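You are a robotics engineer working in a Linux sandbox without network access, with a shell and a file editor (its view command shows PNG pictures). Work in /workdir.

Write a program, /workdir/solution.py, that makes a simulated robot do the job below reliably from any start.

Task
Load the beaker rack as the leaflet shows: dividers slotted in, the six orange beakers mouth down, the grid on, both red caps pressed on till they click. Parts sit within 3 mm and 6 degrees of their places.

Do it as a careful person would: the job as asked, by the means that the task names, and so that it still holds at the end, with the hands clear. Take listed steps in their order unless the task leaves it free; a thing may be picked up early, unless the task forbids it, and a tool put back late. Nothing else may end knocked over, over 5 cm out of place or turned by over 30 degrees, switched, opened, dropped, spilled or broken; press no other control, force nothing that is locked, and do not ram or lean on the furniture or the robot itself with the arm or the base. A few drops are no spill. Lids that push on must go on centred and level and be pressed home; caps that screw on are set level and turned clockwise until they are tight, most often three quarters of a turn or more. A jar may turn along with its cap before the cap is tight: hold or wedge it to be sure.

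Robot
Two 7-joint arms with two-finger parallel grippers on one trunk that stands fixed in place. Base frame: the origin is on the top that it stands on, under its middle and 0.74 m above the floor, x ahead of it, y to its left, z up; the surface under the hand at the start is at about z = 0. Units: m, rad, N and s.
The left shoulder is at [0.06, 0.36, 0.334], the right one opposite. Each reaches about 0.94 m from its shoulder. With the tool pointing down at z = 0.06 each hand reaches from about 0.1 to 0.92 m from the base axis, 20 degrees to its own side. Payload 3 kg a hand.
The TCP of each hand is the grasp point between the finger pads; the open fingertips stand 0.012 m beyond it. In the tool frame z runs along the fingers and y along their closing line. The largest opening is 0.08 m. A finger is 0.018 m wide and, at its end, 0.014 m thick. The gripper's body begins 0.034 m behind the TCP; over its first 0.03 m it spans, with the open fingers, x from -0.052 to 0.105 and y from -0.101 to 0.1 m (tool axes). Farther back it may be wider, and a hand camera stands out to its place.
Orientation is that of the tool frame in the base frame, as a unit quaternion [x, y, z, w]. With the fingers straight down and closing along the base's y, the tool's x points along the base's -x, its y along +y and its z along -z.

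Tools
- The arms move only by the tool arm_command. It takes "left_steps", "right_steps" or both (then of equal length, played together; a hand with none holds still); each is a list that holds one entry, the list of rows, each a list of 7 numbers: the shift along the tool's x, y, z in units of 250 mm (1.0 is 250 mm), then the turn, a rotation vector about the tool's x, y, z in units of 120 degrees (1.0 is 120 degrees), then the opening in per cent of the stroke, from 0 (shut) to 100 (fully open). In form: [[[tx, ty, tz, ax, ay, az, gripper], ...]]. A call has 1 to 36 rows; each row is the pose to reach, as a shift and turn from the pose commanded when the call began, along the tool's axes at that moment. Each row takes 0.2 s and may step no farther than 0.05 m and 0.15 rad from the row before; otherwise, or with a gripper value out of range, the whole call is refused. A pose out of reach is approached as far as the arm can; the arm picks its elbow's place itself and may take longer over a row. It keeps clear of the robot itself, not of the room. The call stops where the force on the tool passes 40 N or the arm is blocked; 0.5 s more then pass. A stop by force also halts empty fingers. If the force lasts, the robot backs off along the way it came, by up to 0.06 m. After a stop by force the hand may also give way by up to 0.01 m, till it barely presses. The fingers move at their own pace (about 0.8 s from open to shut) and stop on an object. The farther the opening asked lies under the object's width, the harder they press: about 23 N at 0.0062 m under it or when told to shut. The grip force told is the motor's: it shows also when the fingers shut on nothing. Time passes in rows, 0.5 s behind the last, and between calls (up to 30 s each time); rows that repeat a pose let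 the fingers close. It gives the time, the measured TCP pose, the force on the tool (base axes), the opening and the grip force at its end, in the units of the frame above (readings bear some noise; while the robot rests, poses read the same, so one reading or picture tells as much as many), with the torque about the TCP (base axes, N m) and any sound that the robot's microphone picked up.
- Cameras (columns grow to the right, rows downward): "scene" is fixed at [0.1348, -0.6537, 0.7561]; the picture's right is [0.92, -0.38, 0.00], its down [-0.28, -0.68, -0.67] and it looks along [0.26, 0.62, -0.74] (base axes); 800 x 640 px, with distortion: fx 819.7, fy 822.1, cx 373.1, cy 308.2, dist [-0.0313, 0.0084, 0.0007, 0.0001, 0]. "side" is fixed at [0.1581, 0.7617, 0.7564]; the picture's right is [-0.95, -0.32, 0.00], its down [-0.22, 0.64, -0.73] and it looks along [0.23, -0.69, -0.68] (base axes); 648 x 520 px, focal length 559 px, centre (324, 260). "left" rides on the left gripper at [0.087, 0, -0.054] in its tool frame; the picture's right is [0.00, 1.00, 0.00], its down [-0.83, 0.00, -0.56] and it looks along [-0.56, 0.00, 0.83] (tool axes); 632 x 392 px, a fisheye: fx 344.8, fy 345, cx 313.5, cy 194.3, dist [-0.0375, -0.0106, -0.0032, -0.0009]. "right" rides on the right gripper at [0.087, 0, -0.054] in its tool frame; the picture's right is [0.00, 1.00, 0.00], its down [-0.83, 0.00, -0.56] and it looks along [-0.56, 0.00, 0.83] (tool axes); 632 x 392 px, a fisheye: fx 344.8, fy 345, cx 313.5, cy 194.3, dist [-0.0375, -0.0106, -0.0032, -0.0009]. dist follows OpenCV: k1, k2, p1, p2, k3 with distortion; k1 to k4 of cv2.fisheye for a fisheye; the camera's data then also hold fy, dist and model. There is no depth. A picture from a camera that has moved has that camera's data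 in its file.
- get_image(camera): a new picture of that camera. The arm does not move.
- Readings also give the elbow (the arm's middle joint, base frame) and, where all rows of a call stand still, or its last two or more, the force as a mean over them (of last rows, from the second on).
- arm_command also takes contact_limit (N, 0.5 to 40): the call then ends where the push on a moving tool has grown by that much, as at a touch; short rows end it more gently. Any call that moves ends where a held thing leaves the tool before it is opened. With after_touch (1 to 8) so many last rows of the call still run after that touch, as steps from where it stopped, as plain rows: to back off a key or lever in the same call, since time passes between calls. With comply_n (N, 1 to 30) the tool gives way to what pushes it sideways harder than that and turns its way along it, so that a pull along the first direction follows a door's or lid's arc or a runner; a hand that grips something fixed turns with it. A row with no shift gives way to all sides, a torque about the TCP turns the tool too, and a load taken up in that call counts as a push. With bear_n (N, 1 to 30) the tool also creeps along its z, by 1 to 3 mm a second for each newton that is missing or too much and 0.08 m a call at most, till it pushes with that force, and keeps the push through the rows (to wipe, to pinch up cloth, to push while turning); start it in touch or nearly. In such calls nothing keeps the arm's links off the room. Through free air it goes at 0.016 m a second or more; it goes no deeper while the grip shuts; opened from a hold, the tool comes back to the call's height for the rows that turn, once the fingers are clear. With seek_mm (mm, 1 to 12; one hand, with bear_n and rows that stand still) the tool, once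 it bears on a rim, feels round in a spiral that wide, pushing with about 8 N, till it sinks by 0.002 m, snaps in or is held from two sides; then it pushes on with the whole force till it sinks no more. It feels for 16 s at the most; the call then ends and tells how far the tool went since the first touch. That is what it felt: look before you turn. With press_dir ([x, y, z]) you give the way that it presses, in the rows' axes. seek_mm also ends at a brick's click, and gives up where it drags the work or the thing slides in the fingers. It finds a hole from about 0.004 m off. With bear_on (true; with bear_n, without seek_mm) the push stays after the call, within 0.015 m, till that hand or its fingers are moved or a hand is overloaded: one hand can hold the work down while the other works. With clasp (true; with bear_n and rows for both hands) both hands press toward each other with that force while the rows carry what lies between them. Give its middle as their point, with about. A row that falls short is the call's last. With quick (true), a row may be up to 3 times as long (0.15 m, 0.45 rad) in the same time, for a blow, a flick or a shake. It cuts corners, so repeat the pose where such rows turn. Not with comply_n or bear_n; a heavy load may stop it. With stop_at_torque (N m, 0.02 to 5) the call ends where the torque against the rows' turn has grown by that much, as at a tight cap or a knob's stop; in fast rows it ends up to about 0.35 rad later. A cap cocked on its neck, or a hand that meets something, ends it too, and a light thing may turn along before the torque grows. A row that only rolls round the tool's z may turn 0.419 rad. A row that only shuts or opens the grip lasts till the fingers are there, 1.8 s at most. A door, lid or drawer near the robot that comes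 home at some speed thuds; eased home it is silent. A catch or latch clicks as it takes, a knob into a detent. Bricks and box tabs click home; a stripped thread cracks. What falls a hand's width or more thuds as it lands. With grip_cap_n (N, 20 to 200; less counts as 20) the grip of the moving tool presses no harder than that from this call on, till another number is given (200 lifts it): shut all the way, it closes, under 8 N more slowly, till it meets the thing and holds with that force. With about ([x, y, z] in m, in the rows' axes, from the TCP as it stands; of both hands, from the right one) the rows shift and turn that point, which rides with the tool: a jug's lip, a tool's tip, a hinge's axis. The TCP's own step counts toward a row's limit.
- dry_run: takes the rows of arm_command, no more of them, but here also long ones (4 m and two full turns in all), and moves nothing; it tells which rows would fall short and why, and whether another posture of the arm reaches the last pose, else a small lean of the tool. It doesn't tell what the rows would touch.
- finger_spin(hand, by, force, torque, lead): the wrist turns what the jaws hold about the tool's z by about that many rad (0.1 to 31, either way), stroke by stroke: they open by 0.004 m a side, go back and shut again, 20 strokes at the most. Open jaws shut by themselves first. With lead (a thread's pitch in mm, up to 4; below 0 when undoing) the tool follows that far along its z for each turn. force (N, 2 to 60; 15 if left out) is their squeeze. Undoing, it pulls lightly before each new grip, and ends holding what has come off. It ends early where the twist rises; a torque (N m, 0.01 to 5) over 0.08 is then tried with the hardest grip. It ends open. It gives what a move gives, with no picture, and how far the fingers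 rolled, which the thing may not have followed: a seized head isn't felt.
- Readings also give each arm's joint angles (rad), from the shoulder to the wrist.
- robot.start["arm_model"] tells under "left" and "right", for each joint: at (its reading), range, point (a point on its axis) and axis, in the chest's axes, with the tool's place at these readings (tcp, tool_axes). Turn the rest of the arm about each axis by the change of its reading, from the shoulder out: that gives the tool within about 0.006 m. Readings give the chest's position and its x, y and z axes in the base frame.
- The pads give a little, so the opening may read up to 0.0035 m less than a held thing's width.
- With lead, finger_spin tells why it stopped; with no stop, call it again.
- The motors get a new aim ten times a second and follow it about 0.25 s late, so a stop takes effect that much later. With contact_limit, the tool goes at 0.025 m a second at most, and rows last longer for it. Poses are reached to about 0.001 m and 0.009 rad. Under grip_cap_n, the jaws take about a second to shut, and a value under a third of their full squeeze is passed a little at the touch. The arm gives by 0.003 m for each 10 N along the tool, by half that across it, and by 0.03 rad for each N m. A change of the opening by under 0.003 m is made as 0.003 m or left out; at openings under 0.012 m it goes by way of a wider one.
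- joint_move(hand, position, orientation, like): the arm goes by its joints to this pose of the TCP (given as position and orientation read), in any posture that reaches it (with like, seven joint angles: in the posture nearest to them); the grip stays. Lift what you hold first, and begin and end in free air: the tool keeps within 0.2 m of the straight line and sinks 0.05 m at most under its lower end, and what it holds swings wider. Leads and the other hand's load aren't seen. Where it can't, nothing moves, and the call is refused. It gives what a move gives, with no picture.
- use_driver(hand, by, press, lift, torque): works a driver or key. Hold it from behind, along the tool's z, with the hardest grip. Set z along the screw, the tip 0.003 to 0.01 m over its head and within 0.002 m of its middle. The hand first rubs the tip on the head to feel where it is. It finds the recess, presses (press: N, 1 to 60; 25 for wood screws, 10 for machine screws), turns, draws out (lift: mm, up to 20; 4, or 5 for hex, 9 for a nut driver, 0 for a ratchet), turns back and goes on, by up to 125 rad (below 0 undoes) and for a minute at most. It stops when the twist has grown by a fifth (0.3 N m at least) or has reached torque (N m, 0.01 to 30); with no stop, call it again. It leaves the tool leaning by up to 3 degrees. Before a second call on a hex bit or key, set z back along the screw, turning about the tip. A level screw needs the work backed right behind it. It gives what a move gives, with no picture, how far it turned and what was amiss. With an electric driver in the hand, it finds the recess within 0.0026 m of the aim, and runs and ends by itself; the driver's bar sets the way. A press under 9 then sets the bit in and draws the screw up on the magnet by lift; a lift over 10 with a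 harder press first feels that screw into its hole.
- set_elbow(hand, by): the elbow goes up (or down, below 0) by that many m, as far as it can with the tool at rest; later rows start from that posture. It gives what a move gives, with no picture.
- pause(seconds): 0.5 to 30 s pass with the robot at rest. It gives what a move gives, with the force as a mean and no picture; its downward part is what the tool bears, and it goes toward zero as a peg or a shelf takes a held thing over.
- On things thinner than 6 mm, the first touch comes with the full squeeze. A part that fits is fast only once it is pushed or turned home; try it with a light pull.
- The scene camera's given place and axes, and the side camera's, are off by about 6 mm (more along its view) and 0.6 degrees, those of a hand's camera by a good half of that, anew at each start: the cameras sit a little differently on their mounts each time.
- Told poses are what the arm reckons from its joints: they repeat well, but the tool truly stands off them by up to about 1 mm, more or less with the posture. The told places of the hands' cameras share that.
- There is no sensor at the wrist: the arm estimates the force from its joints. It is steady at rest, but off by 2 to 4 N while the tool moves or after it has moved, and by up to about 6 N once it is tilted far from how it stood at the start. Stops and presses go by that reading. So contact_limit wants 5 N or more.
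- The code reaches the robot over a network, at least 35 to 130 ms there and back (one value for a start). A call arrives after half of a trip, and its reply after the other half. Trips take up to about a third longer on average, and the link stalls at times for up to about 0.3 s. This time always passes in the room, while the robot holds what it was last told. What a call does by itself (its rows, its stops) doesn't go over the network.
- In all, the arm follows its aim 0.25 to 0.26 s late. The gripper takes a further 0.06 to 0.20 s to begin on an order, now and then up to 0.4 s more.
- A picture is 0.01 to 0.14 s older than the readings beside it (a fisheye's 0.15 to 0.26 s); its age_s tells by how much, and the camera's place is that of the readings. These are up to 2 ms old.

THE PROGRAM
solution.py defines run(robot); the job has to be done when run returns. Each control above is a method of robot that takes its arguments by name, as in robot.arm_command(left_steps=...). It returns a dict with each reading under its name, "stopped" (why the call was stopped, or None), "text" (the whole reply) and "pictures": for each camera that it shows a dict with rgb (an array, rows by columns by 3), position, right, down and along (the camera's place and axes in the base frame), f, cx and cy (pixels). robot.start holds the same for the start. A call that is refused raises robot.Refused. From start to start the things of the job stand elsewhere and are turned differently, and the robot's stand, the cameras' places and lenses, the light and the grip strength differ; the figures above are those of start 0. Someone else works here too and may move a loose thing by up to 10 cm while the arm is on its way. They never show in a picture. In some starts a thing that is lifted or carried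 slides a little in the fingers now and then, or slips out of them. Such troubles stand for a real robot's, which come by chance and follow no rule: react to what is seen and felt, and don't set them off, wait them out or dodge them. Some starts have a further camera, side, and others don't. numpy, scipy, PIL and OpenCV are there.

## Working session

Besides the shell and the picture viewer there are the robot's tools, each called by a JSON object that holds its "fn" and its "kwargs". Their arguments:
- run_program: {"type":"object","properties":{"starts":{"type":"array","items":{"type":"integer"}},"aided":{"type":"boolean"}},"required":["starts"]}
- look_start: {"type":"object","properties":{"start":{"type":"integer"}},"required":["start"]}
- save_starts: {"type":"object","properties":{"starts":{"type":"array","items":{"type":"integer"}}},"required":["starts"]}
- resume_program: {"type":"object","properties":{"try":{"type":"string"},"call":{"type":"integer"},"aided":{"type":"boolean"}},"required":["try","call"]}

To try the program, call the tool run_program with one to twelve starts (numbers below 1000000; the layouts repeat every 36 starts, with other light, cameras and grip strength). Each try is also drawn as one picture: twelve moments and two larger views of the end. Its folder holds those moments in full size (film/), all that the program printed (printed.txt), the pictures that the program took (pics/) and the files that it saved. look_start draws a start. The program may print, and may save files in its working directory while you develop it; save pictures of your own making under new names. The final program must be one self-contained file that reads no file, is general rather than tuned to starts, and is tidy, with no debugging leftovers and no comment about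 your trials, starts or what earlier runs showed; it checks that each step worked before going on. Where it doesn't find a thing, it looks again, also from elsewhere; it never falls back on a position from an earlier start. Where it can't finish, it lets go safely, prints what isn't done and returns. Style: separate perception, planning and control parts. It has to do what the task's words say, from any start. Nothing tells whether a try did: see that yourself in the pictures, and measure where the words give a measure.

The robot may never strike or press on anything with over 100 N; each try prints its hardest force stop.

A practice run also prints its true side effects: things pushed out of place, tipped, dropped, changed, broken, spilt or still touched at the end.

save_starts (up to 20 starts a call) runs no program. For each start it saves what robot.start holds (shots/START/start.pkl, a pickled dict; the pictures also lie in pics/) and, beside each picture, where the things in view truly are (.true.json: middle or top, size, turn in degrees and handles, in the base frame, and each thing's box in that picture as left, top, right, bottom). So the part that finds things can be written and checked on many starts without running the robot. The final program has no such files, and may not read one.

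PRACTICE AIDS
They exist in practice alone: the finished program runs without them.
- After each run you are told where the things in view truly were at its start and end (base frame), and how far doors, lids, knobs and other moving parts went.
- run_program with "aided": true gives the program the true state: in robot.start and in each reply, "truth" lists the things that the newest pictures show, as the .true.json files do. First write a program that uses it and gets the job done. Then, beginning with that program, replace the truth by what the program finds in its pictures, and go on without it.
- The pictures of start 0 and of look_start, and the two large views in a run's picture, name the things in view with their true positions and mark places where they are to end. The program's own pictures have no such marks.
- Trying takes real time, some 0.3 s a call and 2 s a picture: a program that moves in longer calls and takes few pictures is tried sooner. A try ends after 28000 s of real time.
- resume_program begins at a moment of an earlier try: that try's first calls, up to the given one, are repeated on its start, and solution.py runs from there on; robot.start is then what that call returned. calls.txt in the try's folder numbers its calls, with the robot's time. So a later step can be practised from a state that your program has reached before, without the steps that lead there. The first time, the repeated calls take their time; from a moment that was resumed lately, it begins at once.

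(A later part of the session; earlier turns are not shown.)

View /workdir/tmp/a.png

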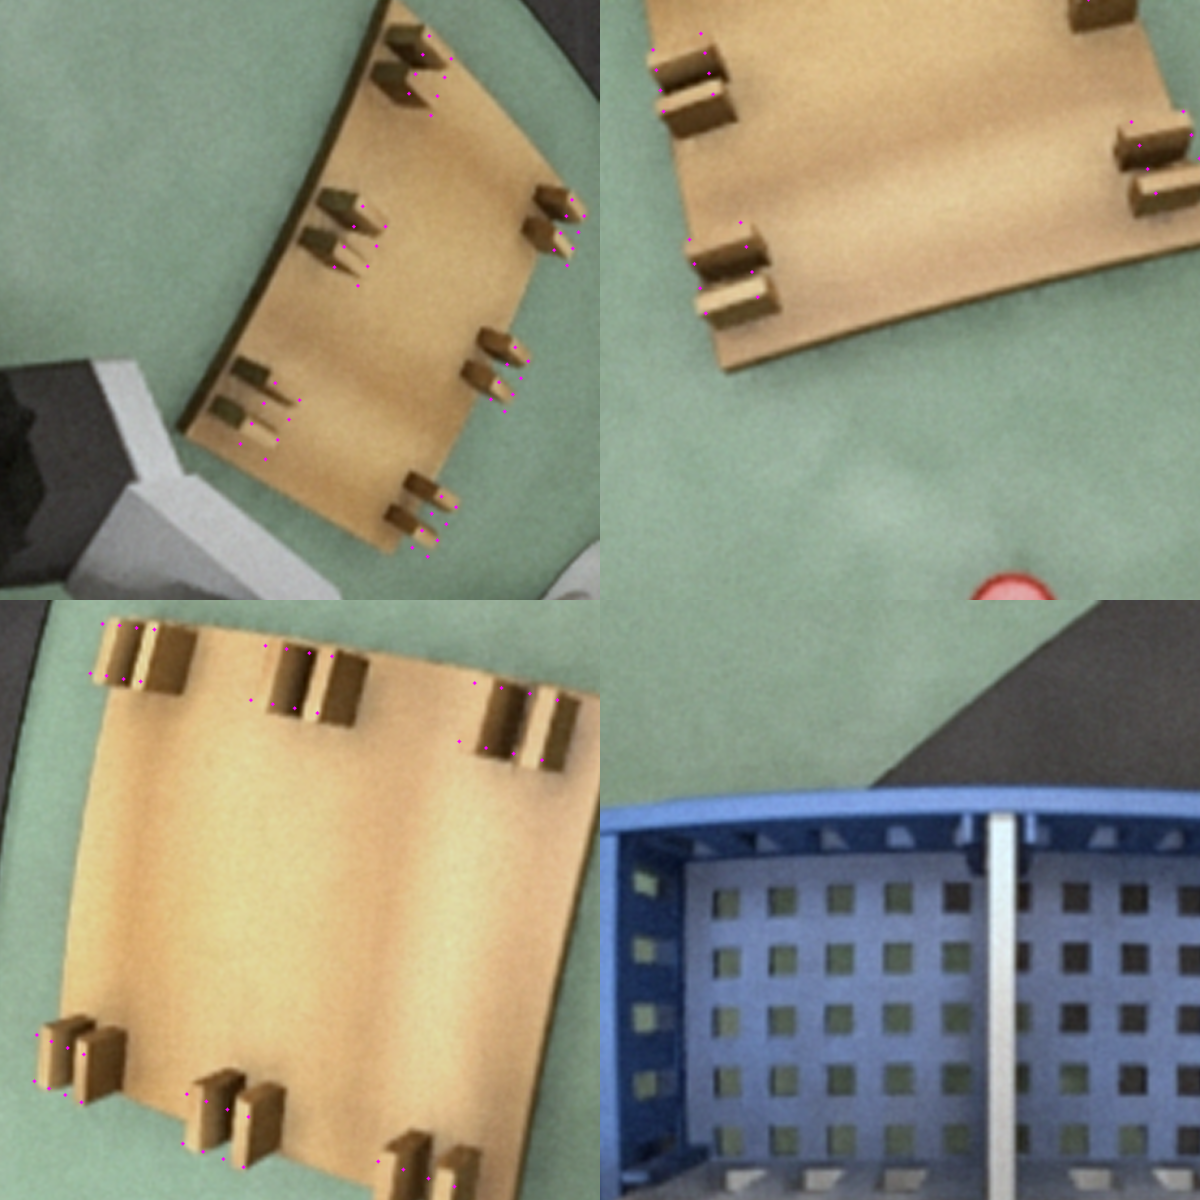

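```bash
cd /workdir && ls && ls src tools tmp runs && wc -l src/* && cat src/00_head.py src/10_geometry.py src/20_shapes.py
```

```text
lib_built.py
pics
runs
shots
solution.py
src
start0
tmp
tools
runs:
001_start0
004_start6
005_start6
006_start6
007_start0
007_start1
007_start15
007_start2
007_start23
007_start27
007_start3
007_start35
007_start4
007_start5
007_start8
007_start9
008_start9
009_start9
010_start0
010_start15
010_start2
010_start3
011_start0
011_start10
011_start11
011_start12
011_start2
011_start3
011_start5
011_start7
012_start12

src:
00_head.py
10_geometry.py
20_shapes.py
30_perception.py
40_planning.py
50_control.py
60_job.py

tmp:
M1.pkl
a.png
b.png
ba0.pkl
ba2.pkl
ba3.pkl
ba3.py
c.png
c1.py
c2.py
cal.pkl
col.py
collect.py
job_jm.py
joined.py
m0.png
m1.png
m2.png
o1
o2
pics.py
r1.py
r2.py
s1.py
show.py
t.py
t1.py
t2.py
t3.py
t4.py
t5.py
t6.py
t7.py
zoom.py

tools:
ba0.py
ba1.py
ba2.py
build.sh
data.py
devlog.py
dims.py
geo.py
kin.py
meas.py
montage.py
xlib.py
   30 src/00_head.py
  143 src/10_geometry.py
  238 src/20_shapes.py
  452 src/30_perception.py
  345 src/40_planning.py
  101 src/50_control.py
  205 src/60_job.py
 1514 total
"""Load the beaker rack as its leaflet shows.

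The order is: long divider, two short dividers, six beakers mouth down, the
grid, and two caps pressed on until they click.

The file has five parts: geometry, the shapes of the things, perception,
planning and control, followed by the job that ties them together.
Poses are 4 x 4 matrices in the base frame; units are m, rad, N and s.
"""
import itertools
import math
from dataclasses import dataclass, field
from functools import cache, cached_property

import cv2
import numpy as np
from scipy import ndimage
from scipy.optimize import least_squares
from scipy.spatial.transform import Rotation

DEGREE = math.pi / 180
SIDES = ("right", "left")


class Setback(Exception):
    """A step did not work; it may be tried again."""


class GiveUp(Exception):
    """The job cannot be finished."""
# =============================================================================
# Geometry
# =============================================================================

X, Y, Z = np.eye(3)


def pose(position=(0, 0, 0), rotation=None):
    matrix = np.eye(4)
    matrix[:3, 3] = position
    if rotation is not None:
        matrix[:3, :3] = rotation
    return matrix


def shift(x=0.0, y=0.0, z=0.0):
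    return pose((x, y, z))


def turn(axis, angle):
    return pose(rotation=Rotation.from_rotvec(np.asarray(axis) * angle).as_matrix())


def twist(vector):
    """The pose of a shift and a rotation vector."""
    return pose(vector[:3], Rotation.from_rotvec(vector[3:]).as_matrix())


def untwist(matrix):
    return np.r_[matrix[:3, 3], Rotation.from_matrix(matrix[:3, :3]).as_rotvec()]


def inverse(matrix):
    return pose(-matrix[:3, :3].T @ matrix[:3, 3], matrix[:3, :3].T)


def apply(matrix, points):
    return np.asarray(points) @ matrix[:3, :3].T + matrix[:3, 3]


def unit(vectors):
    return vectors / (np.linalg.norm(vectors, axis=-1, keepdims=True) + 1e-12)


def wrap(angle, period=2 * math.pi):
    return (angle + period / 2) % period - period / 2


def heading(matrix):
    """The turn of a pose about the vertical, read from its y axis."""
    return math.atan2(-matrix[0, 1], matrix[1, 1])


def lean(matrix):
    """The angle between a pose's z axis and the vertical."""
    return math.acos(np.clip(matrix[2, 2], -1, 1))


def gap(first, second):
    """The distance and the angle between two poses."""
    step = untwist(inverse(first) @ second)
    return np.linalg.norm(step[:3]), np.linalg.norm(step[3:])


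def downward(yaw=0.0, pitch=0.0):
    """A tool orientation with the fingers down.

    At yaw 0 the camera is on the robot's side of the hand; a positive pitch
    lifts the camera and makes it look more steeply down.
    """
    return turn(Z, yaw) @ turn(Y, pitch + math.pi)


@dataclass
class Solid:
    """A box whose upright edges are rounded by `corner`, grown by `pad`."""

    frame: np.ndarray
    half: np.ndarray
    corner: float = 0.0
    pad: float = 0.0

    @classmethod
    def box(cls, x, y, z, corner=0.0):
        limits = np.array([x, y, z], float)
        return cls(pose(limits.mean(1)), np.abs(np.diff(limits))[:, 0] / 2, corner)

    @classmethod
    def cylinder(cls, radius, z, x=0.0, y=0.0):
        return cls.box((x - radius, x + radius), (y - radius, y + radius), z, radius)

    @classmethod
    def ball(cls, centre, radius):
        return cls(pose(centre), np.zeros(3), pad=radius)

    def moved(self, matrix):
        return Solid(matrix @ self.frame, self.half, self.corner, self.pad)

    def grown(self, margin):
        return Solid(self.frame, self.half, self.corner, self.pad + margin)

    def distance(self, points):
        beyond = np.abs((points - self.frame[:3, 3]) @ self.frame[:3, :3]) - self.half
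        x, y, z = beyond[..., 0] + self.corner, beyond[..., 1] + self.corner, beyond[..., 2]
        flat = self._outside(x, y) - self.corner
        return self._outside(flat, z) - self.pad

    @staticmethod
    def _outside(a, b):
        return np.hypot(np.maximum(a, 0), np.maximum(b, 0)) + np.minimum(np.maximum(a, b), 0)

    def hides(self, eye, points, slack=0.0015):
        """Which of the points lie behind this solid, seen from the eye."""
        local = inverse(self.frame)
        start = apply(local, eye)
        ray = apply(local, points) - start
        length = np.linalg.norm(ray, axis=1)
        ray = ray / length[:, None] + 1e-9
        half = self.half + self.pad
        first, second = (-half - start) / ray, (half - start) / ray
        enter = np.maximum(np.minimum(first, second).max(1), 0)
        leave = np.minimum(np.maximum(first, second).min(1), length - slack)
        if self.corner:
            square = (ray[:, :2] ** 2).sum(1)
            nearest = -(ray[:, :2] @ start[:2]) / square
            room = half[0] ** 2 - ((start[:2] + nearest[:, None] * ray[:, :2]) ** 2).sum(1)
            chord = np.sqrt(np.maximum(room, 0) / square)
            enter, leave = np.maximum(enter, nearest - chord), np.minimum(leave, nearest + chord)
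        return leave - enter > 1e-4

    def skin(self, spacing):
        """Points spread over the surface."""
        axes = [np.linspace(-h, h, math.ceil(2 * h / spacing) + 1) for h in self.half]
        points = np.stack(np.meshgrid(*axes), -1).reshape(-1, 3)
        points = points[(np.abs(points) >= self.half - 1e-9).any(1)]
        if self.corner:
            radius = np.linalg.norm(points[:, :2], axis=1, keepdims=True)
            points[:, :2] *= np.minimum(1, self.corner / (radius + 1e-9))
        return apply(self.frame, points)


def placed(solids, matrix):
    return [solid.moved(matrix) for solid in solids]
# =============================================================================
# Shapes: the hand, and the parts with their origin in the middle of their foot
# =============================================================================

STROKE = 0.08
CAMERA_MOUNT = pose((0.0867, 0, -0.0535),
                    Rotation.from_matrix([[0, -0.8268, -0.5625], [1, 0, 0], [0, -0.5625, 0.8268]]).as_matrix())
BODY_SOLIDS = [
    Solid.box((-0.023, 0.023), (-0.102, 0.102), (-0.06, -0.034)),
    Solid.box((-0.032, 0.032), (-0.104, 0.104), (-0.115, -0.06)),
    Solid.box((-0.053, -0.023), (-0.02, 0.02), (-0.085, -0.043)),
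    Solid.box((0.023, 0.075), (-0.008, 0.008), (-0.1, -0.066)),
    Solid.box((0.07, 0.111), (-0.018, 0.018), (-0.084, -0.046)),
]
BODY_SKIN = np.vstack([solid.skin(spacing) for solid, spacing
                       in zip(BODY_SOLIDS, (0.009, 0.03, 0.012, 0.02, 0.012))])


def finger_solids(opening):
    segments = ((0, 0.014, 0.009, (-0.008, 0.012)),
                (0.007, 0.020, 0.0105, (-0.022, -0.008)),
                (0.012, 0.027, 0.0115, (-0.036, -0.022)))
    return [Solid.box((-half, half), (sign * (opening / 2 + near), sign * (opening / 2 + far)), z)
            for sign in (1, -1) for near, far, half, z in segments]


def hand_solids(opening):
    return BODY_SOLIDS + finger_solids(opening)


@cache
def hand_skin(opening):
    return np.vstack([BODY_SKIN] + [solid.skin(0.008) for solid in finger_solids(opening)])


def fixed_solids(shoulders):
    """The robot's own post and arm bases."""
    solids = [Solid.cylinder(0.06, (0, 0.13), -0.01), Solid.cylinder(0.03, (0, 1.2), -0.05)]
    for x, y, z in shoulders:
        solids += [Solid.cylinder(0.065, (0, z), x, y), Solid.cylinder(0.08, (0, 0.14), x, y),
                   Solid.box((x - 0.16, x + 0.02), (y - 0.1, y + 0.1), (0, 0.09))]
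    return solids


def rectangle(half_x, half_y, x=0.0, y=0.0):
    return np.array([[1, -1], [1, 1], [-1, 1], [-1, -1]]) * (half_x, half_y) + (x, y)


def circle(radius, x=0.0, corners=40):
    angles = np.arange(corners) * 2 * math.pi / corners
    return radius * np.c_[np.cos(angles), np.sin(angles)] + (x, 0)


def loft(layers, spacing, foot=True):
    """Samples on the edges of a body through (polygon, height) layers; a hole runs clockwise.

    Each sample holds a point and the normals of the two faces that meet there.
    """
    rings = np.array([np.c_[polygon, np.full(len(polygon), z)] for polygon, z in layers])
    onward = np.roll(rings, -1, 1)
    walls = unit(np.cross((onward - rings)[:-1], np.diff(rings, axis=0)))
    flat = np.broadcast_to(Z, rings[:1].shape)
    faces = np.concatenate([-flat, walls, flat])
    before = np.roll(walls, 1, 1)
    level = np.stack([rings, onward, faces[1:], faces[:-1]], 2)[0 if foot else 1:]
    upright = np.stack([rings[:-1], rings[1:], before, walls], 2)
    upright = upright[np.cross(before, walls)[..., 2] > 0] if foot else upright[:0, 0]
    samples = []
    for first, last, *normals in np.concatenate([level.reshape(-1, 4, 3), upright]):
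        count = max(1, round(np.linalg.norm(last - first) / spacing))
        samples += [(first + (last - first) * (k + 0.5) / count, *normals) for k in range(count)]
    return np.array(samples)


def prism(polygon, z, spacing, foot=True):
    return loft([(polygon, z[0]), (polygon, z[1])], spacing, foot)


def lathe(profile, spacing, x=0.0):
    return loft([(circle(radius, x), z) for radius, z in profile], spacing)


def moved_edges(edges, matrix):
    edges = edges @ matrix[:3, :3].T
    edges[:, 0] += matrix[:3, 3]
    return edges


@dataclass(eq=False)
class Shape:
    """What a kind of thing looks like and what room it takes."""

    name: str
    solids: list
    edges: np.ndarray
    colour: str
    levels: tuple               # heights at which its sections tell it from other things
    contrast: tuple = None      # weights of red, green and blue that make it brighter than its ground
    creased: bool = True        # whether the edges of its top show against its own sides
    symmetry: float = math.pi   # the turn about its z axis that leaves it as it is; 0 if any does
    lattice: float = 0.0015     # how deep one can look into its solids


RACK_RIM = 0.0498
RACK_FLOOR = 0.0048
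PIN_X = 0.113
POST_TOP = 0.0875
PIN_TOP = 0.108
CROSS_X = 0.034
CELL_X, CELL_Y = 0.068, 0.034
DIVIDER_HEIGHT = 0.056
DIVIDER_THICKNESS = 0.004
BEAKER_HEIGHT = 0.08
GRID_PLATE = 0.005
GRID_HEIGHT = 0.028
CAP_HEIGHT = 0.02
STAND_TOP = 0.008
STAND_SLOTS = (-0.052, 0, 0.052)


def rack_shape():
    outer, inner = (0.1049, 0.0708), (0.1001, 0.0661)
    edges = [prism(rectangle(*outer), (0.0007, RACK_RIM), 0.004),
             prism(rectangle(*inner)[::-1], (0, RACK_RIM), 0.004, foot=False)]
    for column, row in itertools.product(np.arange(-7.5, 8), np.arange(-4.5, 5)):
        hole = rectangle(0.003, 0.003, 0.012135 * column, 0.0126 * row)
        edges.append(prism(hole[::-1], (0, RACK_FLOOR), 0.01, foot=False))
    solids = [Solid.box((-outer[0], outer[0]), (-outer[1], outer[1]), (0, RACK_FLOOR))]
    for sign in (1, -1):
        edges += [prism(rectangle(0.0079, 0.0107, sign * PIN_X), (0.0007, POST_TOP), 0.004)]
        solids += [Solid.box((sign * inner[0], sign * outer[0]), (-outer[1], outer[1]), (0, RACK_RIM)),
                   Solid.box((-outer[0], outer[0]), (sign * inner[1], sign * outer[1]), (0, RACK_RIM)),
                   Solid.box((sign * 0.1051, sign * 0.1209), (-0.0107, 0.0107), (0, POST_TOP)),
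                   Solid.cylinder(0.004, (POST_TOP, PIN_TOP), sign * PIN_X)]
    return Shape("rack", solids, np.vstack(edges), "blue", (0.003, 0.048), (-0.5, 0, 1))


def divider_shape(name, half, windows, top_notches=(), foot_notches=()):
    height, thick = DIVIDER_HEIGHT, DIVIDER_THICKNESS / 2
    outline = [(-half, 0.004), (0.002 - half, 0)]
    for x in foot_notches:
        outline += [(x - 0.0025, 0), (x - 0.0025, height / 2), (x + 0.0025, height / 2), (x + 0.0025, 0)]
    outline += [(half - 0.002, 0), (half, 0.004), (half, height)]
    for x in top_notches:
        outline += [(x + 0.0025, height), (x + 0.0025, height / 2), (x - 0.0025, height / 2), (x - 0.0025, height)]
    outline += [(-half, height)]
    edges = [prism(np.array(outline), (-thick, thick), 0.004)]
    edges += [prism(rectangle(0.0035, 0.014, x, height / 2)[::-1], (-thick, thick), 0.007)
              for x in sorted({sign * x for x in windows for sign in (1, -1)})]
    solids = [Solid.box((-half, half), (-thick, thick), (0, height))]
    return Shape(name, solids, moved_edges(np.vstack(edges), turn(X, math.pi / 2)), "pale", (0.054,), lattice=0.008)


def grid_shape():
    bar, spine, plate = 0.0024, 0.011, (0, GRID_PLATE)
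    columns, rows = np.linspace(-0.0891, 0.0891, 6), (0.026, 0.0432)
    quarter = [(0.125, spine), (columns[-1] + bar, spine), (columns[-1] + bar, rows[1] + bar)]
    half = np.vstack([quarter, np.array(quarter)[::-1] * (-1, 1)])
    edges = [prism(np.vstack([half, -half]), plate, 0.004, foot=False)]
    solids = [Solid.box((-0.125, 0.125), (-spine, spine), plate),
              Solid.box((-0.03, 0.03), (-0.006, 0.006), (0, GRID_HEIGHT))]
    solids += [Solid.box((x - bar, x + bar), (-rows[1], rows[1]), plate) for x in columns]
    for sign in (1, -1):
        edges.append(prism(circle(0.0045, sign * PIN_X, 16)[::-1], plate, 0.004, foot=False))
        solids += [Solid.box((-0.091, 0.091), (sign * y - bar, sign * y + bar), plate) for y in rows]
        for near, far in ((spine, rows[0] - bar), (rows[0] + bar, rows[1] - bar)):
            for left, right in zip(columns + bar, columns[1:] - bar):
                cell = rectangle((right - left) / 2, (far - near) / 2, (left + right) / 2, sign * (near + far) / 2)
                edges.append(prism(cell[::-1], plate, 0.006, foot=False))
    return Shape("grid", solids, np.vstack(edges), "pale", (0.004,), (0.5, 0, 0.5))


def leaflet_shape():
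    half, depth, foot, height = 0.21, 0.184, 0.006, 0.265
    length = math.hypot(height - foot, depth)
    front = shift(z=foot) @ turn(Y, -math.atan2(height - foot, depth))
    board = Solid.box((0, length), (-half, half), (-0.02, 0)).moved(front)
    floor = Solid.box((-0.003, depth + 0.007), (-half, half), (0, foot))
    back = Solid.box((depth - 0.06, depth + 0.007), (-half, half), (0, 0.17))
    edges = prism(rectangle(length / 2, half, length / 2), (-0.001, 0), 0.01, foot=False)
    return Shape("leaflet", [board, floor, back], moved_edges(edges, front), "covered", (0.003,), (1, -0.5, 0.5),
                 symmetry=2 * math.pi, lattice=0.01)


RACK = rack_shape()
GRID = grid_shape()
LEAFLET = leaflet_shape()
LONG_DIVIDER = divider_shape("long divider", 0.0993, (0, 0.016, 0.051, 0.067, 0.083),
                             top_notches=(CROSS_X, -CROSS_X))
SHORT_DIVIDER = divider_shape("short divider", 0.0653, (0.018, 0.034, 0.05), foot_notches=(0,))
BEAKER = Shape("beaker", [Solid.cylinder(0.028, (0, 0.03)), Solid.cylinder(0.0262, (0.03, 0.055)),
                          Solid.cylinder(0.025, (0.055, BEAKER_HEIGHT))],
               lathe([(0.0275, 0), (0.0234, 0.0785), (0.0218, BEAKER_HEIGHT)], 0.004),
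               "orange", (0.004, 0.04, 0.076), (1, -0.5, -0.5), creased=False, symmetry=0, lattice=1)
CAP = Shape("cap", [Solid.cylinder(0.01, (0, CAP_HEIGHT))],
            lathe([(0.0097, 0), (0.0097, 0.017), (0.0075, CAP_HEIGHT)], 0.002),
            "red", (0.002, 0.018), (1, -1.5, 0), creased=False, symmetry=0, lattice=1)
STAND = Shape("divider stand", [Solid.box((-0.06, 0.06), (-0.07, 0.07), (0, STAND_TOP))],
              prism(rectangle(0.06, 0.07), (0, STAND_TOP), 0.004, foot=False), "wood", (0.008,), (1, -1, 0))


@dataclass(eq=False)
class Place:
    """Where a part belongs in the rack, and the height of its foot where it first can touch."""

    shape: Shape
    pose: np.ndarray
    mouth: float


PLACES = [Place(LONG_DIVIDER, shift(z=RACK_FLOOR), RACK_RIM)]
PLACES += [Place(SHORT_DIVIDER, shift(x, 0, RACK_FLOOR) @ turn(Z, math.pi / 2), RACK_RIM)
           for x in (CROSS_X, -CROSS_X)]
PLACES += [Place(BEAKER, shift(x, y, RACK_FLOOR), RACK_FLOOR + DIVIDER_HEIGHT)
           for x in (0, CELL_X, -CELL_X) for y in (CELL_Y, -CELL_Y)]
PLACES += [Place(GRID, shift(z=POST_TOP), PIN_TOP)]
PLACES += [Place(CAP, shift(x, 0, POST_TOP + GRID_PLATE), PIN_TOP) for x in (PIN_X, -PIN_X)]


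@dataclass(eq=False)
class Thing:
    """A shape at a pose; `support` is the share of its edges that a picture showed there."""

    shape: Shape
    pose: np.ndarray
    support: float = 0.0

    @property
    def solids(self):
        return placed(self.shape.solids, self.pose)

    @property
    def position(self):
        return self.pose[:3, 3]

    def overlaps(self, other):
        middle = self.solids[0].frame[:3, 3]
        return other.solids[0].distance(middle) < 0.01
```

```bash
cd /workdir && cat src/30_perception.py
```

```text
# =============================================================================
# Perception
# =============================================================================

TABLE_TINT = np.array([0.85, 1, 0.85])
WORKSPACE = rectangle(0.45, 0.9, 0.45, 0.15)
FAINT_EDGE = 3.0


class Camera:
    """A hand's fisheye camera: its lens, its colour cast and its place on the hand."""

    def __init__(self, picture):
        self.mount = CAMERA_MOUNT
        self.focal = np.array([picture["f"], picture["fy"]])
        self.centre = np.array([picture["cx"], picture["cy"]])
        self.distortion = np.r_[picture["dist"][::-1], 1]
        self.gains = None
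        rows, columns = np.indices(picture["rgb"].shape[:2])
        flat = (np.dstack([columns, rows]) - self.centre) / self.focal
        angles = np.linspace(0, 1.3, 200)
        angle = np.interp(np.linalg.norm(flat, axis=2), angles * np.polyval(self.distortion, angles ** 2), angles)
        self.rays = np.dstack([unit(flat) * np.sin(angle)[..., None], np.cos(angle)])

    def project(self, points):
        radius = np.hypot(points[..., 0], points[..., 1]) + 1e-12
        angle = np.minimum(np.arctan2(radius, points[..., 2]), 1.4)
        scale = angle * np.polyval(self.distortion, angle ** 2) / radius
        return points[..., :2] * scale[..., None] * self.focal + self.centre

    def balance(self, rgb):
        """The picture without its colour cast, which the first sight of the table tells."""
        rgb = rgb.astype(np.float32)
        if self.gains is None:
            hue, saturation, _ = cv2.split(cv2.cvtColor(rgb, cv2.COLOR_RGB2HSV))
            table = np.median(rgb[(hue > 62) & (hue < 170) & (saturation > 0.08)], axis=0)
            self.gains = (TABLE_TINT * table[1] / table).astype(np.float32)
        return rgb * self.gains


class View:
    """A picture from a hand's camera, with the tool's pose at that moment."""

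    def __init__(self, camera, rgb, tool, opening):
        self.camera, self.tool = camera, tool
        self.rgb = camera.balance(rgb)
        self.hand = placed([solid.grown(0.003) for solid in BODY_SOLIDS[:1]]
                           + [solid.grown(0.0015) for solid in finger_solids(opening)], tool)

    @property
    def pose(self):
        return self.tool @ self.camera.mount

    @property
    def eye(self):
        return self.pose[:3, 3]

    def project(self, points):
        return self.camera.project(apply(inverse(self.pose), points))

    @cached_property
    def gradient(self):
        smooth = cv2.GaussianBlur(self.rgb, (0, 0), 0.7)
        return [cv2.Sobel(smooth, -1, *order, ksize=3) / 8 for order in ((1, 0), (0, 1))]

    @cached_property
    def colours(self):
        smooth = cv2.GaussianBlur(self.rgb, (0, 0), 0.8)
        hue, saturation, value = cv2.split(cv2.cvtColor(smooth, cv2.COLOR_RGB2HSV))
        red, green, blue = cv2.split(smooth + 4)
        table = (green > 1.07 * red) & (green > 1.07 * blue)
        light = np.median(value[table]) if table.any() else 100
        masks = {"table": table,
                 "covered": ~table,
                 "blue": (blue > 1.25 * red) & (blue > 1.1 * green),
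                 "orange": ndimage.binary_fill_holes((hue > 13) & (hue < 40) & (saturation > 0.45)),
                 "red": ndimage.binary_fill_holes((wrap(hue + 3, 360) ** 2 < 256) & (saturation > 0.35) & (value > 25)),
                 "wood": (hue > 18) & (hue < 46) & (saturation > 0.22) & (saturation < 0.62),
                 "dark": ~table & (saturation < 0.3) & (value < 0.62 * light),
                 "pale": ~table & (saturation < 0.22) & (value > 0.62 * light)}
        return {name: mask.astype(np.float32) for name, mask in masks.items()}

    def shows(self, points, blockers=()):
        """Which points are in the picture and in front of the hand and the blockers."""
        pixels = self.project(points)
        size = np.array(self.rgb.shape[1::-1])
        shown = ((pixels > 3) & (pixels < size - 4)).all(1)
        shown &= np.linalg.norm((pixels - self.camera.centre) / self.camera.focal, axis=1) < 0.95
        for solid in [*self.hand, *blockers]:
            shown[shown] = ~solid.hides(self.eye, points[shown])
        return shown

    def clear(self, blockers):
        """The pixels that show none of the hand and the blockers."""
        rays = self.camera.rays[2::4, 2::4]
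        points = apply(self.pose, rays.reshape(-1, 3))
        coarse = self.shows(points, blockers).reshape(rays.shape[:2]).astype(np.float32)
        return cv2.resize(cv2.erode(coarse, np.ones((3, 3))), self.rgb.shape[1::-1])


def sample(image, pixels):
    """An image read between its pixels; the pixels come as rows by columns by 2."""
    return cv2.remap(image, pixels.astype(np.float32), None, cv2.INTER_LINEAR)


class Outline:
    """The edges of a thing that one view should show, and how they shift with its pose."""

    def __init__(self, thing, view, frame, blockers):
        shape, self.view = thing.shape, view
        points, first, second = shape.edges.transpose(1, 0, 2)
        sight = unit(apply(inverse(thing.pose), view.eye) - points)
        front, rear = (first * sight).sum(1) > 0, (second * sight).sum(1) > 0
        crease = front & rear & shape.creased & (np.maximum(first[:, 2], second[:, 2]) > 0.9)
        sense = np.where(np.where(crease, first[:, 2] > 0.9, front), 1, -1)
        kept = (front != rear) | crease
        along = (unit(np.cross(first, second)) * sense[:, None])[kept] @ thing.pose[:3, :3].T
        points = apply(thing.pose, points[kept])
        shown = view.shows(points, blockers)
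        for solid in thing.solids:
            shown[shown] = ~solid.hides(view.eye, points[shown], shape.lattice)
        self.points = points = points[shown]
        along = along[shown]

        self.pixels = view.project(points)
        slopes = np.stack([view.project(points + 1e-5 * axis) - self.pixels for axis in np.eye(3)], 2) / 1e-5
        tangents = unit((slopes @ along[:, :, None])[:, :, 0])
        self.normals = np.c_[-tangents[:, 1], tangents[:, 0]]
        axes = frame[:3, :3].T
        motions = [np.broadcast_to(axis, points.shape) for axis in axes]
        motions += [np.cross(axis, points - frame[:3, 3]) for axis in axes]
        self.flow = slopes @ np.stack(motions, 2)
        self.rows = (self.normals[:, None] @ self.flow)[:, 0]
        self.signed = shape.contrast is not None
        weights = np.float32(shape.contrast) if self.signed else None
        self.gradient = [image @ weights if self.signed else image for image in view.gradient]

    def strength(self, offsets):
        """How strong the edges are when shifted by the offsets (tries by samples by 2)."""
        across, down = (sample(image, self.pixels + offsets) for image in self.gradient)
        if self.signed:
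            return -(across * self.normals[:, 0] + down * self.normals[:, 1])
        return np.linalg.norm(across * self.normals[:, :1] + down * self.normals[:, 1:], axis=2)

    def score(self, steps):
        """How well the edges fit after each of the steps of the pose."""
        total = []
        for chunk in np.array_split(steps, len(steps) // 2000 + 1):
            strength = self.strength(np.einsum("nij,kj->kni", self.flow, chunk))
            total.append((strength / (np.abs(strength) + 2 * FAINT_EDGE)).sum(1))
        return np.concatenate(total)

    def match(self, window):
        """For each sample the distance to the best edge nearby, and that edge's weight."""
        offsets = np.arange(-window - 0.5, window + 0.6, 0.5)
        profile = self.strength(offsets[:, None, None] * self.normals)
        low, middle, high = profile[:-2], profile[1:-1], profile[2:]
        peaks = np.where((middle > low) & (middle >= high), middle, 0)
        best = (peaks / (1 + (offsets[1:-1, None] / window) ** 2)).argmax(0), np.arange(profile.shape[1])
        bend = np.minimum((low + high - 2 * middle)[best], -1e-6)
        distance = offsets[1:-1][best[0]] + np.clip(0.25 * (low - high)[best] / bend, -0.5, 0.5)
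        strength = np.maximum(peaks[best], 0)
        return distance, strength ** 2 / (strength ** 2 + FAINT_EDGE ** 2)


@dataclass(eq=False)
class Sighting(Thing):
    """A fitted thing, with the number of edge samples in view and the fit's information matrix."""

    count: int = 0
    information: np.ndarray = None


class Fit:
    """Moves a guessed thing until its edges lie on those of the pictures.

    `spread` says how far the guess may be off in each of the six freedoms of the
    frame, which is the thing's own unless another is given.
    """

    def __init__(self, guess, views, spread, blockers=(), frame=None):
        self.guess, self.views, self.blockers = guess, views, blockers
        self.spread = np.asarray(spread, float)
        self.frame = guess.pose if frame is None else frame

    def pose(self, offset):
        return self.frame @ twist(offset) @ inverse(self.frame) @ self.guess.pose

    def outlines(self, offset):
        thing = Thing(self.guess.shape, self.pose(offset))
        outlines = [Outline(thing, view, self.frame, self.blockers) for view in self.views]
        return [outline for outline in outlines if len(outline.pixels) > 5]

    def refine(self, offset=np.zeros(6)):
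        for window in (3, 2, 1.5, 1.5):
            outlines = self.outlines(offset)
            if not outlines:
                return Sighting(self.guess.shape, self.guess.pose)
            rows = np.vstack([outline.rows for outline in outlines])
            distance, weight = np.hstack([outline.match(window) for outline in outlines])
            step = np.zeros(6)
            for scale in (window, 1, 0.6, 0.6):
                weighted = rows.T * weight / (1 + ((distance - rows @ step) / scale) ** 2)
                information = weighted @ rows + np.diag(self.spread ** -2)
                step = np.linalg.solve(information, weighted @ distance - offset / self.spread ** 2)
            offset = offset + step
        support = np.mean((np.abs(distance - rows @ step) < 1.2) & (weight > 0.3))
        return Sighting(self.guess.shape, self.pose(offset), support, len(rows), information)

    def search(self, *freedoms):
        """Sweep through the spread of these freedoms and refine the most promising places."""
        outlines, freedoms = self.outlines(np.zeros(6)), list(freedoms)
        if not outlines:
            return Sighting(self.guess.shape, self.guess.pose)
        rows = np.vstack([outline.rows for outline in outlines])
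        counts = np.percentile(np.abs(rows[:, freedoms]), 80, axis=0) * self.spread[freedoms] / 1.5 + 0.5
        counts /= max(1, np.prod(2 * counts + 1) * len(rows) / 1e7) ** (1 / len(freedoms))
        lattice = np.meshgrid(*[np.linspace(-1, 1, 2 * math.ceil(count) + 1) for count in counts])
        steps = np.zeros((lattice[0].size, 6))
        steps[:, freedoms] = np.stack(lattice, -1).reshape(-1, len(freedoms)) * self.spread[freedoms]
        scores = sum(outline.score(steps) for outline in outlines).reshape(lattice[0].shape)
        peaks = np.flatnonzero((scores == ndimage.maximum_filter(scores, 5)) & (scores >= scores.max() * 0.6))
        peaks = peaks[np.argsort(-scores.flat[peaks])][:4]
        return max([self.refine(steps[peak]) for peak in peaks] or [self.refine()], key=lambda s: s.support)


def footprint(solids, points, z):
    """The distance of the solids from points of the table raised to that height."""
    return np.min([solid.distance(points + z * Z) for solid in solids], axis=0)


class Plan:
    """Views laid flat on level planes over a part of the table."""

    def __init__(self, views, outline, blockers=(), cell=0.003):
        self.views, self.blockers, self.cell = views, blockers, cell
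        axes = [np.arange(low, high, cell) for low, high in zip(outline.min(0), outline.max(0))]
        self.points = np.dstack(np.meshgrid(*axes, [0.0], indexing="ij"))
        corners = np.int32((outline - outline.min(0)) / cell)[:, ::-1]
        self.within = cv2.fillConvexPoly(np.zeros(self.points.shape[:2], np.uint8), corners, 1)
        self.clear = [view.clear(blockers) for view in views]

    def layers(self, colour, z):
        """For each view, where that plane has the colour, and where it is seen at all."""
        for view, clear in zip(self.views, self.clear):
            pixels = view.project(self.points + z * Z)
            yield sample(view.colours[colour] * clear, pixels), sample(clear, pixels)

    def share(self, colour, z):
        coloured, seen = np.sum(list(self.layers(colour, z)), axis=0)
        return coloured / np.maximum(seen, 1), np.minimum(seen, 1)

    def candidates(self, shape, rests, levels, least, most=12):
        """Places where the shape's sections have its colour and their borders have not.

        `rests` are the poses to try at the origin; the best places come first.
        """
        shares = [self.share(shape.colour, z) for z in levels]
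        skin = apply(rests[0], np.vstack([solid.skin(0.02) for solid in shape.solids]))
        radius = np.linalg.norm(skin[:, :2], axis=1).max()
        span = np.arange(-(cells := math.ceil((radius + 0.015) / self.cell)), cells + 1) * self.cell
        local = np.dstack(np.meshgrid(span, span, [0.0], indexing="ij"))
        scores = []
        for rest in rests:
            sums = np.zeros((4, *self.points.shape[:2]), np.float32)
            for z, (share, seen) in zip(levels, shares):
                distance = footprint(placed(shape.solids, rest), local, z)
                for k, part in enumerate((distance < 0.0005, (distance > 0.004) & (distance < 0.012))):
                    kernel = np.float32(part / max(part.sum(), 1) / len(levels))
                    sums[2 * k] += cv2.filter2D(share, -1, kernel, borderType=cv2.BORDER_CONSTANT)
                    sums[2 * k + 1] += cv2.filter2D(seen, -1, kernel, borderType=cv2.BORDER_CONSTANT)
            scores.append(sums[0] / np.maximum(sums[1], 0.6) - 0.6 * sums[2] / np.maximum(sums[3], 0.3))
        best, score = np.argmax(scores, axis=0), np.max(scores, axis=0) * self.within
        found = []
        while len(found) < most and score.max() > least:
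            index = np.unravel_index(score.argmax(), score.shape)
            thing = Thing(shape, pose(self.points[index]) @ rests[best[index]], score[index])
            found.append(thing)
            score[footprint(thing.solids, self.points, levels[0]) < 0.015] = 0
            score[np.linalg.norm(self.points - self.points[index], axis=2) < 0.8 * radius] = 0
        return found


def adjust_mount(camera, sightings):
    """Set the camera's place on its hand so that its (view, sighting) pairs of one thing agree."""
    before = camera.mount
    seen = [inverse(view.pose) @ sighting.pose for view, sighting in sightings]
    wander = np.diag(np.repeat([0.0002, 0.0004], 3) ** 2)
    weights = [np.linalg.cholesky(np.linalg.inv(np.linalg.inv(sighting.information) + wander)).T
               for _, sighting in sightings]

    def misfit(unknowns):
        mount, thing = before @ twist(unknowns[:6]), sightings[0][1].pose @ twist(unknowns[6:])
        errors = [weight @ untwist(inverse(view.tool @ mount @ relative) @ thing)
                  for (view, _), relative, weight in zip(sightings, seen, weights)]
        return np.concatenate(errors + [untwist(inverse(CAMERA_MOUNT) @ mount) / np.repeat([0.005, 0.015], 3)])

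    result = least_squares(misfit, np.zeros(12), loss="soft_l1", f_scale=2, x_scale=0.001)
    camera.mount = before @ twist(result.x[:6])
    return sightings[0][1].pose @ twist(result.x[6:])


FIXED = 1e-4
ROUGH = (0.01, 0.01, 0.002, 0.01, 0.01, 0.06)
NEAR = (0.004, 0.004, 0.001, 0.005, 0.005, 0.03)
GOOD_SUPPORT = 0.55


def locate(guess, views, spread, blockers=()):
    """Fit a thing that rests somewhere near its guess."""
    freedoms = (0, 1, 5) if guess.shape.symmetry else (0, 1)
    spread = [*spread[:5], spread[5] if guess.shape.symmetry else FIXED]
    return Fit(guess, views, spread, blockers).search(*freedoms)


def plain(sighting, least=GOOD_SUPPORT):
    return sighting.count >= 20 and sighting.support >= least


def calibrate(camera, views, rack):
    """Calibrate a camera on views of the rack; give the rack, or None if the views disagree."""
    wide, narrow = (0.015, 0.015, 0.008, 0.03, 0.03, 0.08), (0.004, 0.004, 0.003, 0.03, 0.03, 0.02)
    rack = max((locate(rack, [view], wide) for view in views), key=lambda s: s.support)
    before = camera.mount
    for spread in (wide, narrow, narrow):
        sightings = [locate(rack, [view], spread) for view in views]
        least = max(0.75, max(sighting.support for sighting in sightings) - 0.12)
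        pairs = [pair for pair in zip(views, sightings) if plain(pair[1], least)]
        if len(pairs) < 3:
            break
        rack = Thing(RACK, adjust_mount(camera, pairs))
    else:
        if len(pairs) > 3 and max(gap(rack.pose, sighting.pose)[0] for _, sighting in pairs) < 0.0015:
            return rack
    camera.mount = before
    return None


def turns(shape, step=5 * DEGREE):
    return [turn(Z, angle) for angle in np.arange(0, shape.symmetry or step, step)]


def find(shape, plan, most):
    """The upright things of a shape that the plan's views show, the plainest first."""
    guesses = plan.candidates(shape, turns(shape), shape.levels, 0.3, most)
    sightings = [locate(guess, plan.views, ROUGH, plan.blockers) for guess in guesses]
    found = []
    for sighting in sorted(filter(plain, sightings), key=lambda s: -s.support):
        if not any(sighting.overlaps(other) for other in found):
            found.append(sighting)
    return found


class Bench:
    """What is known to be where."""

    def __init__(self, fixed):
        self.fixed = fixed
        self.table = WORKSPACE
        self.leaflets, self.clutter = [], []
        self.rack = self.stand = None
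        self.loose = []
        self.seated = {}

    def things(self):
        seated = [Thing(place.shape, self.rack.pose @ seat) for place, seat in self.seated.items()]
        return [thing for thing in (self.rack, self.stand) if thing] + self.loose + seated

    def tall(self):
        return self.fixed + [solid for leaflet in self.leaflets for solid in leaflet.solids]

    def solids(self, *without):
        return self.tall() + [solid for thing in self.things() if thing not in without for solid in thing.solids]

    def backdrop(self):
        """The leaflets' faces, whose prints must not be taken for parts."""
        return [leaflet.solids[0].grown(0.004) for leaflet in self.leaflets]

    def wanted(self, shape):
        return sum(place.shape is shape and place not in self.seated for place in PLACES)

    def lying(self, shape):
        return [thing for thing in self.loose if thing.shape is shape]

    def plan(self, views, cell=0.003):
        return Plan(views, self.table, self.backdrop(), cell)

    def read_table(self, views):
        """Find the table's outline and the leaflets that stand on it."""
        plan = Plan(views, WORKSPACE, cell=0.008)
        labels, _ = ndimage.label(ndimage.binary_opening(plan.share("table", 0)[0] > 0.6, iterations=2))
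        top = plan.points[(labels > 0) & (np.bincount(labels.flat)[labels] * plan.cell ** 2 > 0.015)]
        if not len(top):
            raise GiveUp("the table is not in sight")
        self.table = cv2.convexHull(np.float32(top[:, :2]))[:, 0]
        plan = Plan(views, self.table, cell=0.008)
        plan.within[np.abs(plan.points[..., 0] - self.table[:, 0].max() + 0.2) > 0.1] = 0
        facing = [turn(Z, angle) for angle in np.arange(-12, 13, 3) * DEGREE]
        self.leaflets = []
        for guess in plan.candidates(LEAFLET, facing, LEAFLET.levels, 0.45, 4):
            leaflet = locate(guess, views, (0.03, 0.06, 0.003, FIXED, 0.02, 0.06))
            if plain(leaflet, 0.4) and not any(leaflet.overlaps(other) for other in self.leaflets):
                self.leaflets.append(leaflet)

    def guess_rack(self, views):
        guesses = self.plan(views, 0.005).candidates(RACK, turns(RACK), RACK.levels, 0.3, 1)
        return guesses[0] if guesses else None

    def read_dividers(self, views):
        best = []
        for guess in self.plan(views, 0.005).candidates(STAND, turns(STAND), STAND.levels, 0.25, 3):
            for quarter in (0, math.pi / 2):
                stand = locate(Thing(STAND, guess.pose @ turn(Z, quarter)), views, (0.02, 0.02, *ROUGH[2:5], 0.14))
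                dividers = self._slotted(stand, views) if plain(stand, 0.4) else []
                if len(dividers) > len(best):
                    self.stand, best = stand, dividers
        self.loose = [t for t in self.loose if t.shape not in (LONG_DIVIDER, SHORT_DIVIDER)] + best

    def _slotted(self, stand, views):
        dividers = []
        for y in STAND_SLOTS:
            long, short = (locate(Thing(shape, stand.pose @ shift(0, y, STAND_TOP)), views, NEAR)
                           for shape in (LONG_DIVIDER, SHORT_DIVIDER))
            divider = long if long.support > short.support - 0.05 else short
            dividers += [divider] if plain(divider, 0.62) else []
        return dividers

    def read(self, shape, views):
        """Bring the loose things of a shape up to date with the views."""
        found = find(shape, self.plan(views, 0.004 if shape.symmetry else 0.003), self.wanted(shape) + 3)
        found = [thing for thing in found if self.rack.solids[0].distance(thing.position) > 0.005]
        old = self.lying(shape)
        unseen = [thing for thing in old if not any(thing.overlaps(new) for new in found)
                  and not self.exposed(thing, views)]
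        self.loose = [thing for thing in self.loose if thing not in old] + (found + unseen)[:self.wanted(shape)]

    def exposed(self, thing, views):
        """Whether one of the views has most of the thing's place in sight."""
        points = np.vstack([solid.skin(0.015) for solid in thing.solids])
        return any(view.shows(points, self.solids(thing)).mean() > 0.7 for view in views)

    def replace(self, old, new):
        self.loose = [thing for thing in self.loose if thing is not old] + ([new] if new else [])


def in_hand(load, view, blockers=()):
    """Fit a held thing (its pose is in the tool frame); it can slide and swing between the pads."""
    guess = Thing(load.shape, view.tool @ load.pose)
    spread = (0.006, 0.0006, 0.008, 0.01, 0.12, 0.02)
    sighting = Fit(guess, [view], spread, blockers, view.tool).search(0, 2, 4)
    sighting.pose = inverse(view.tool) @ sighting.pose
    return sighting
```

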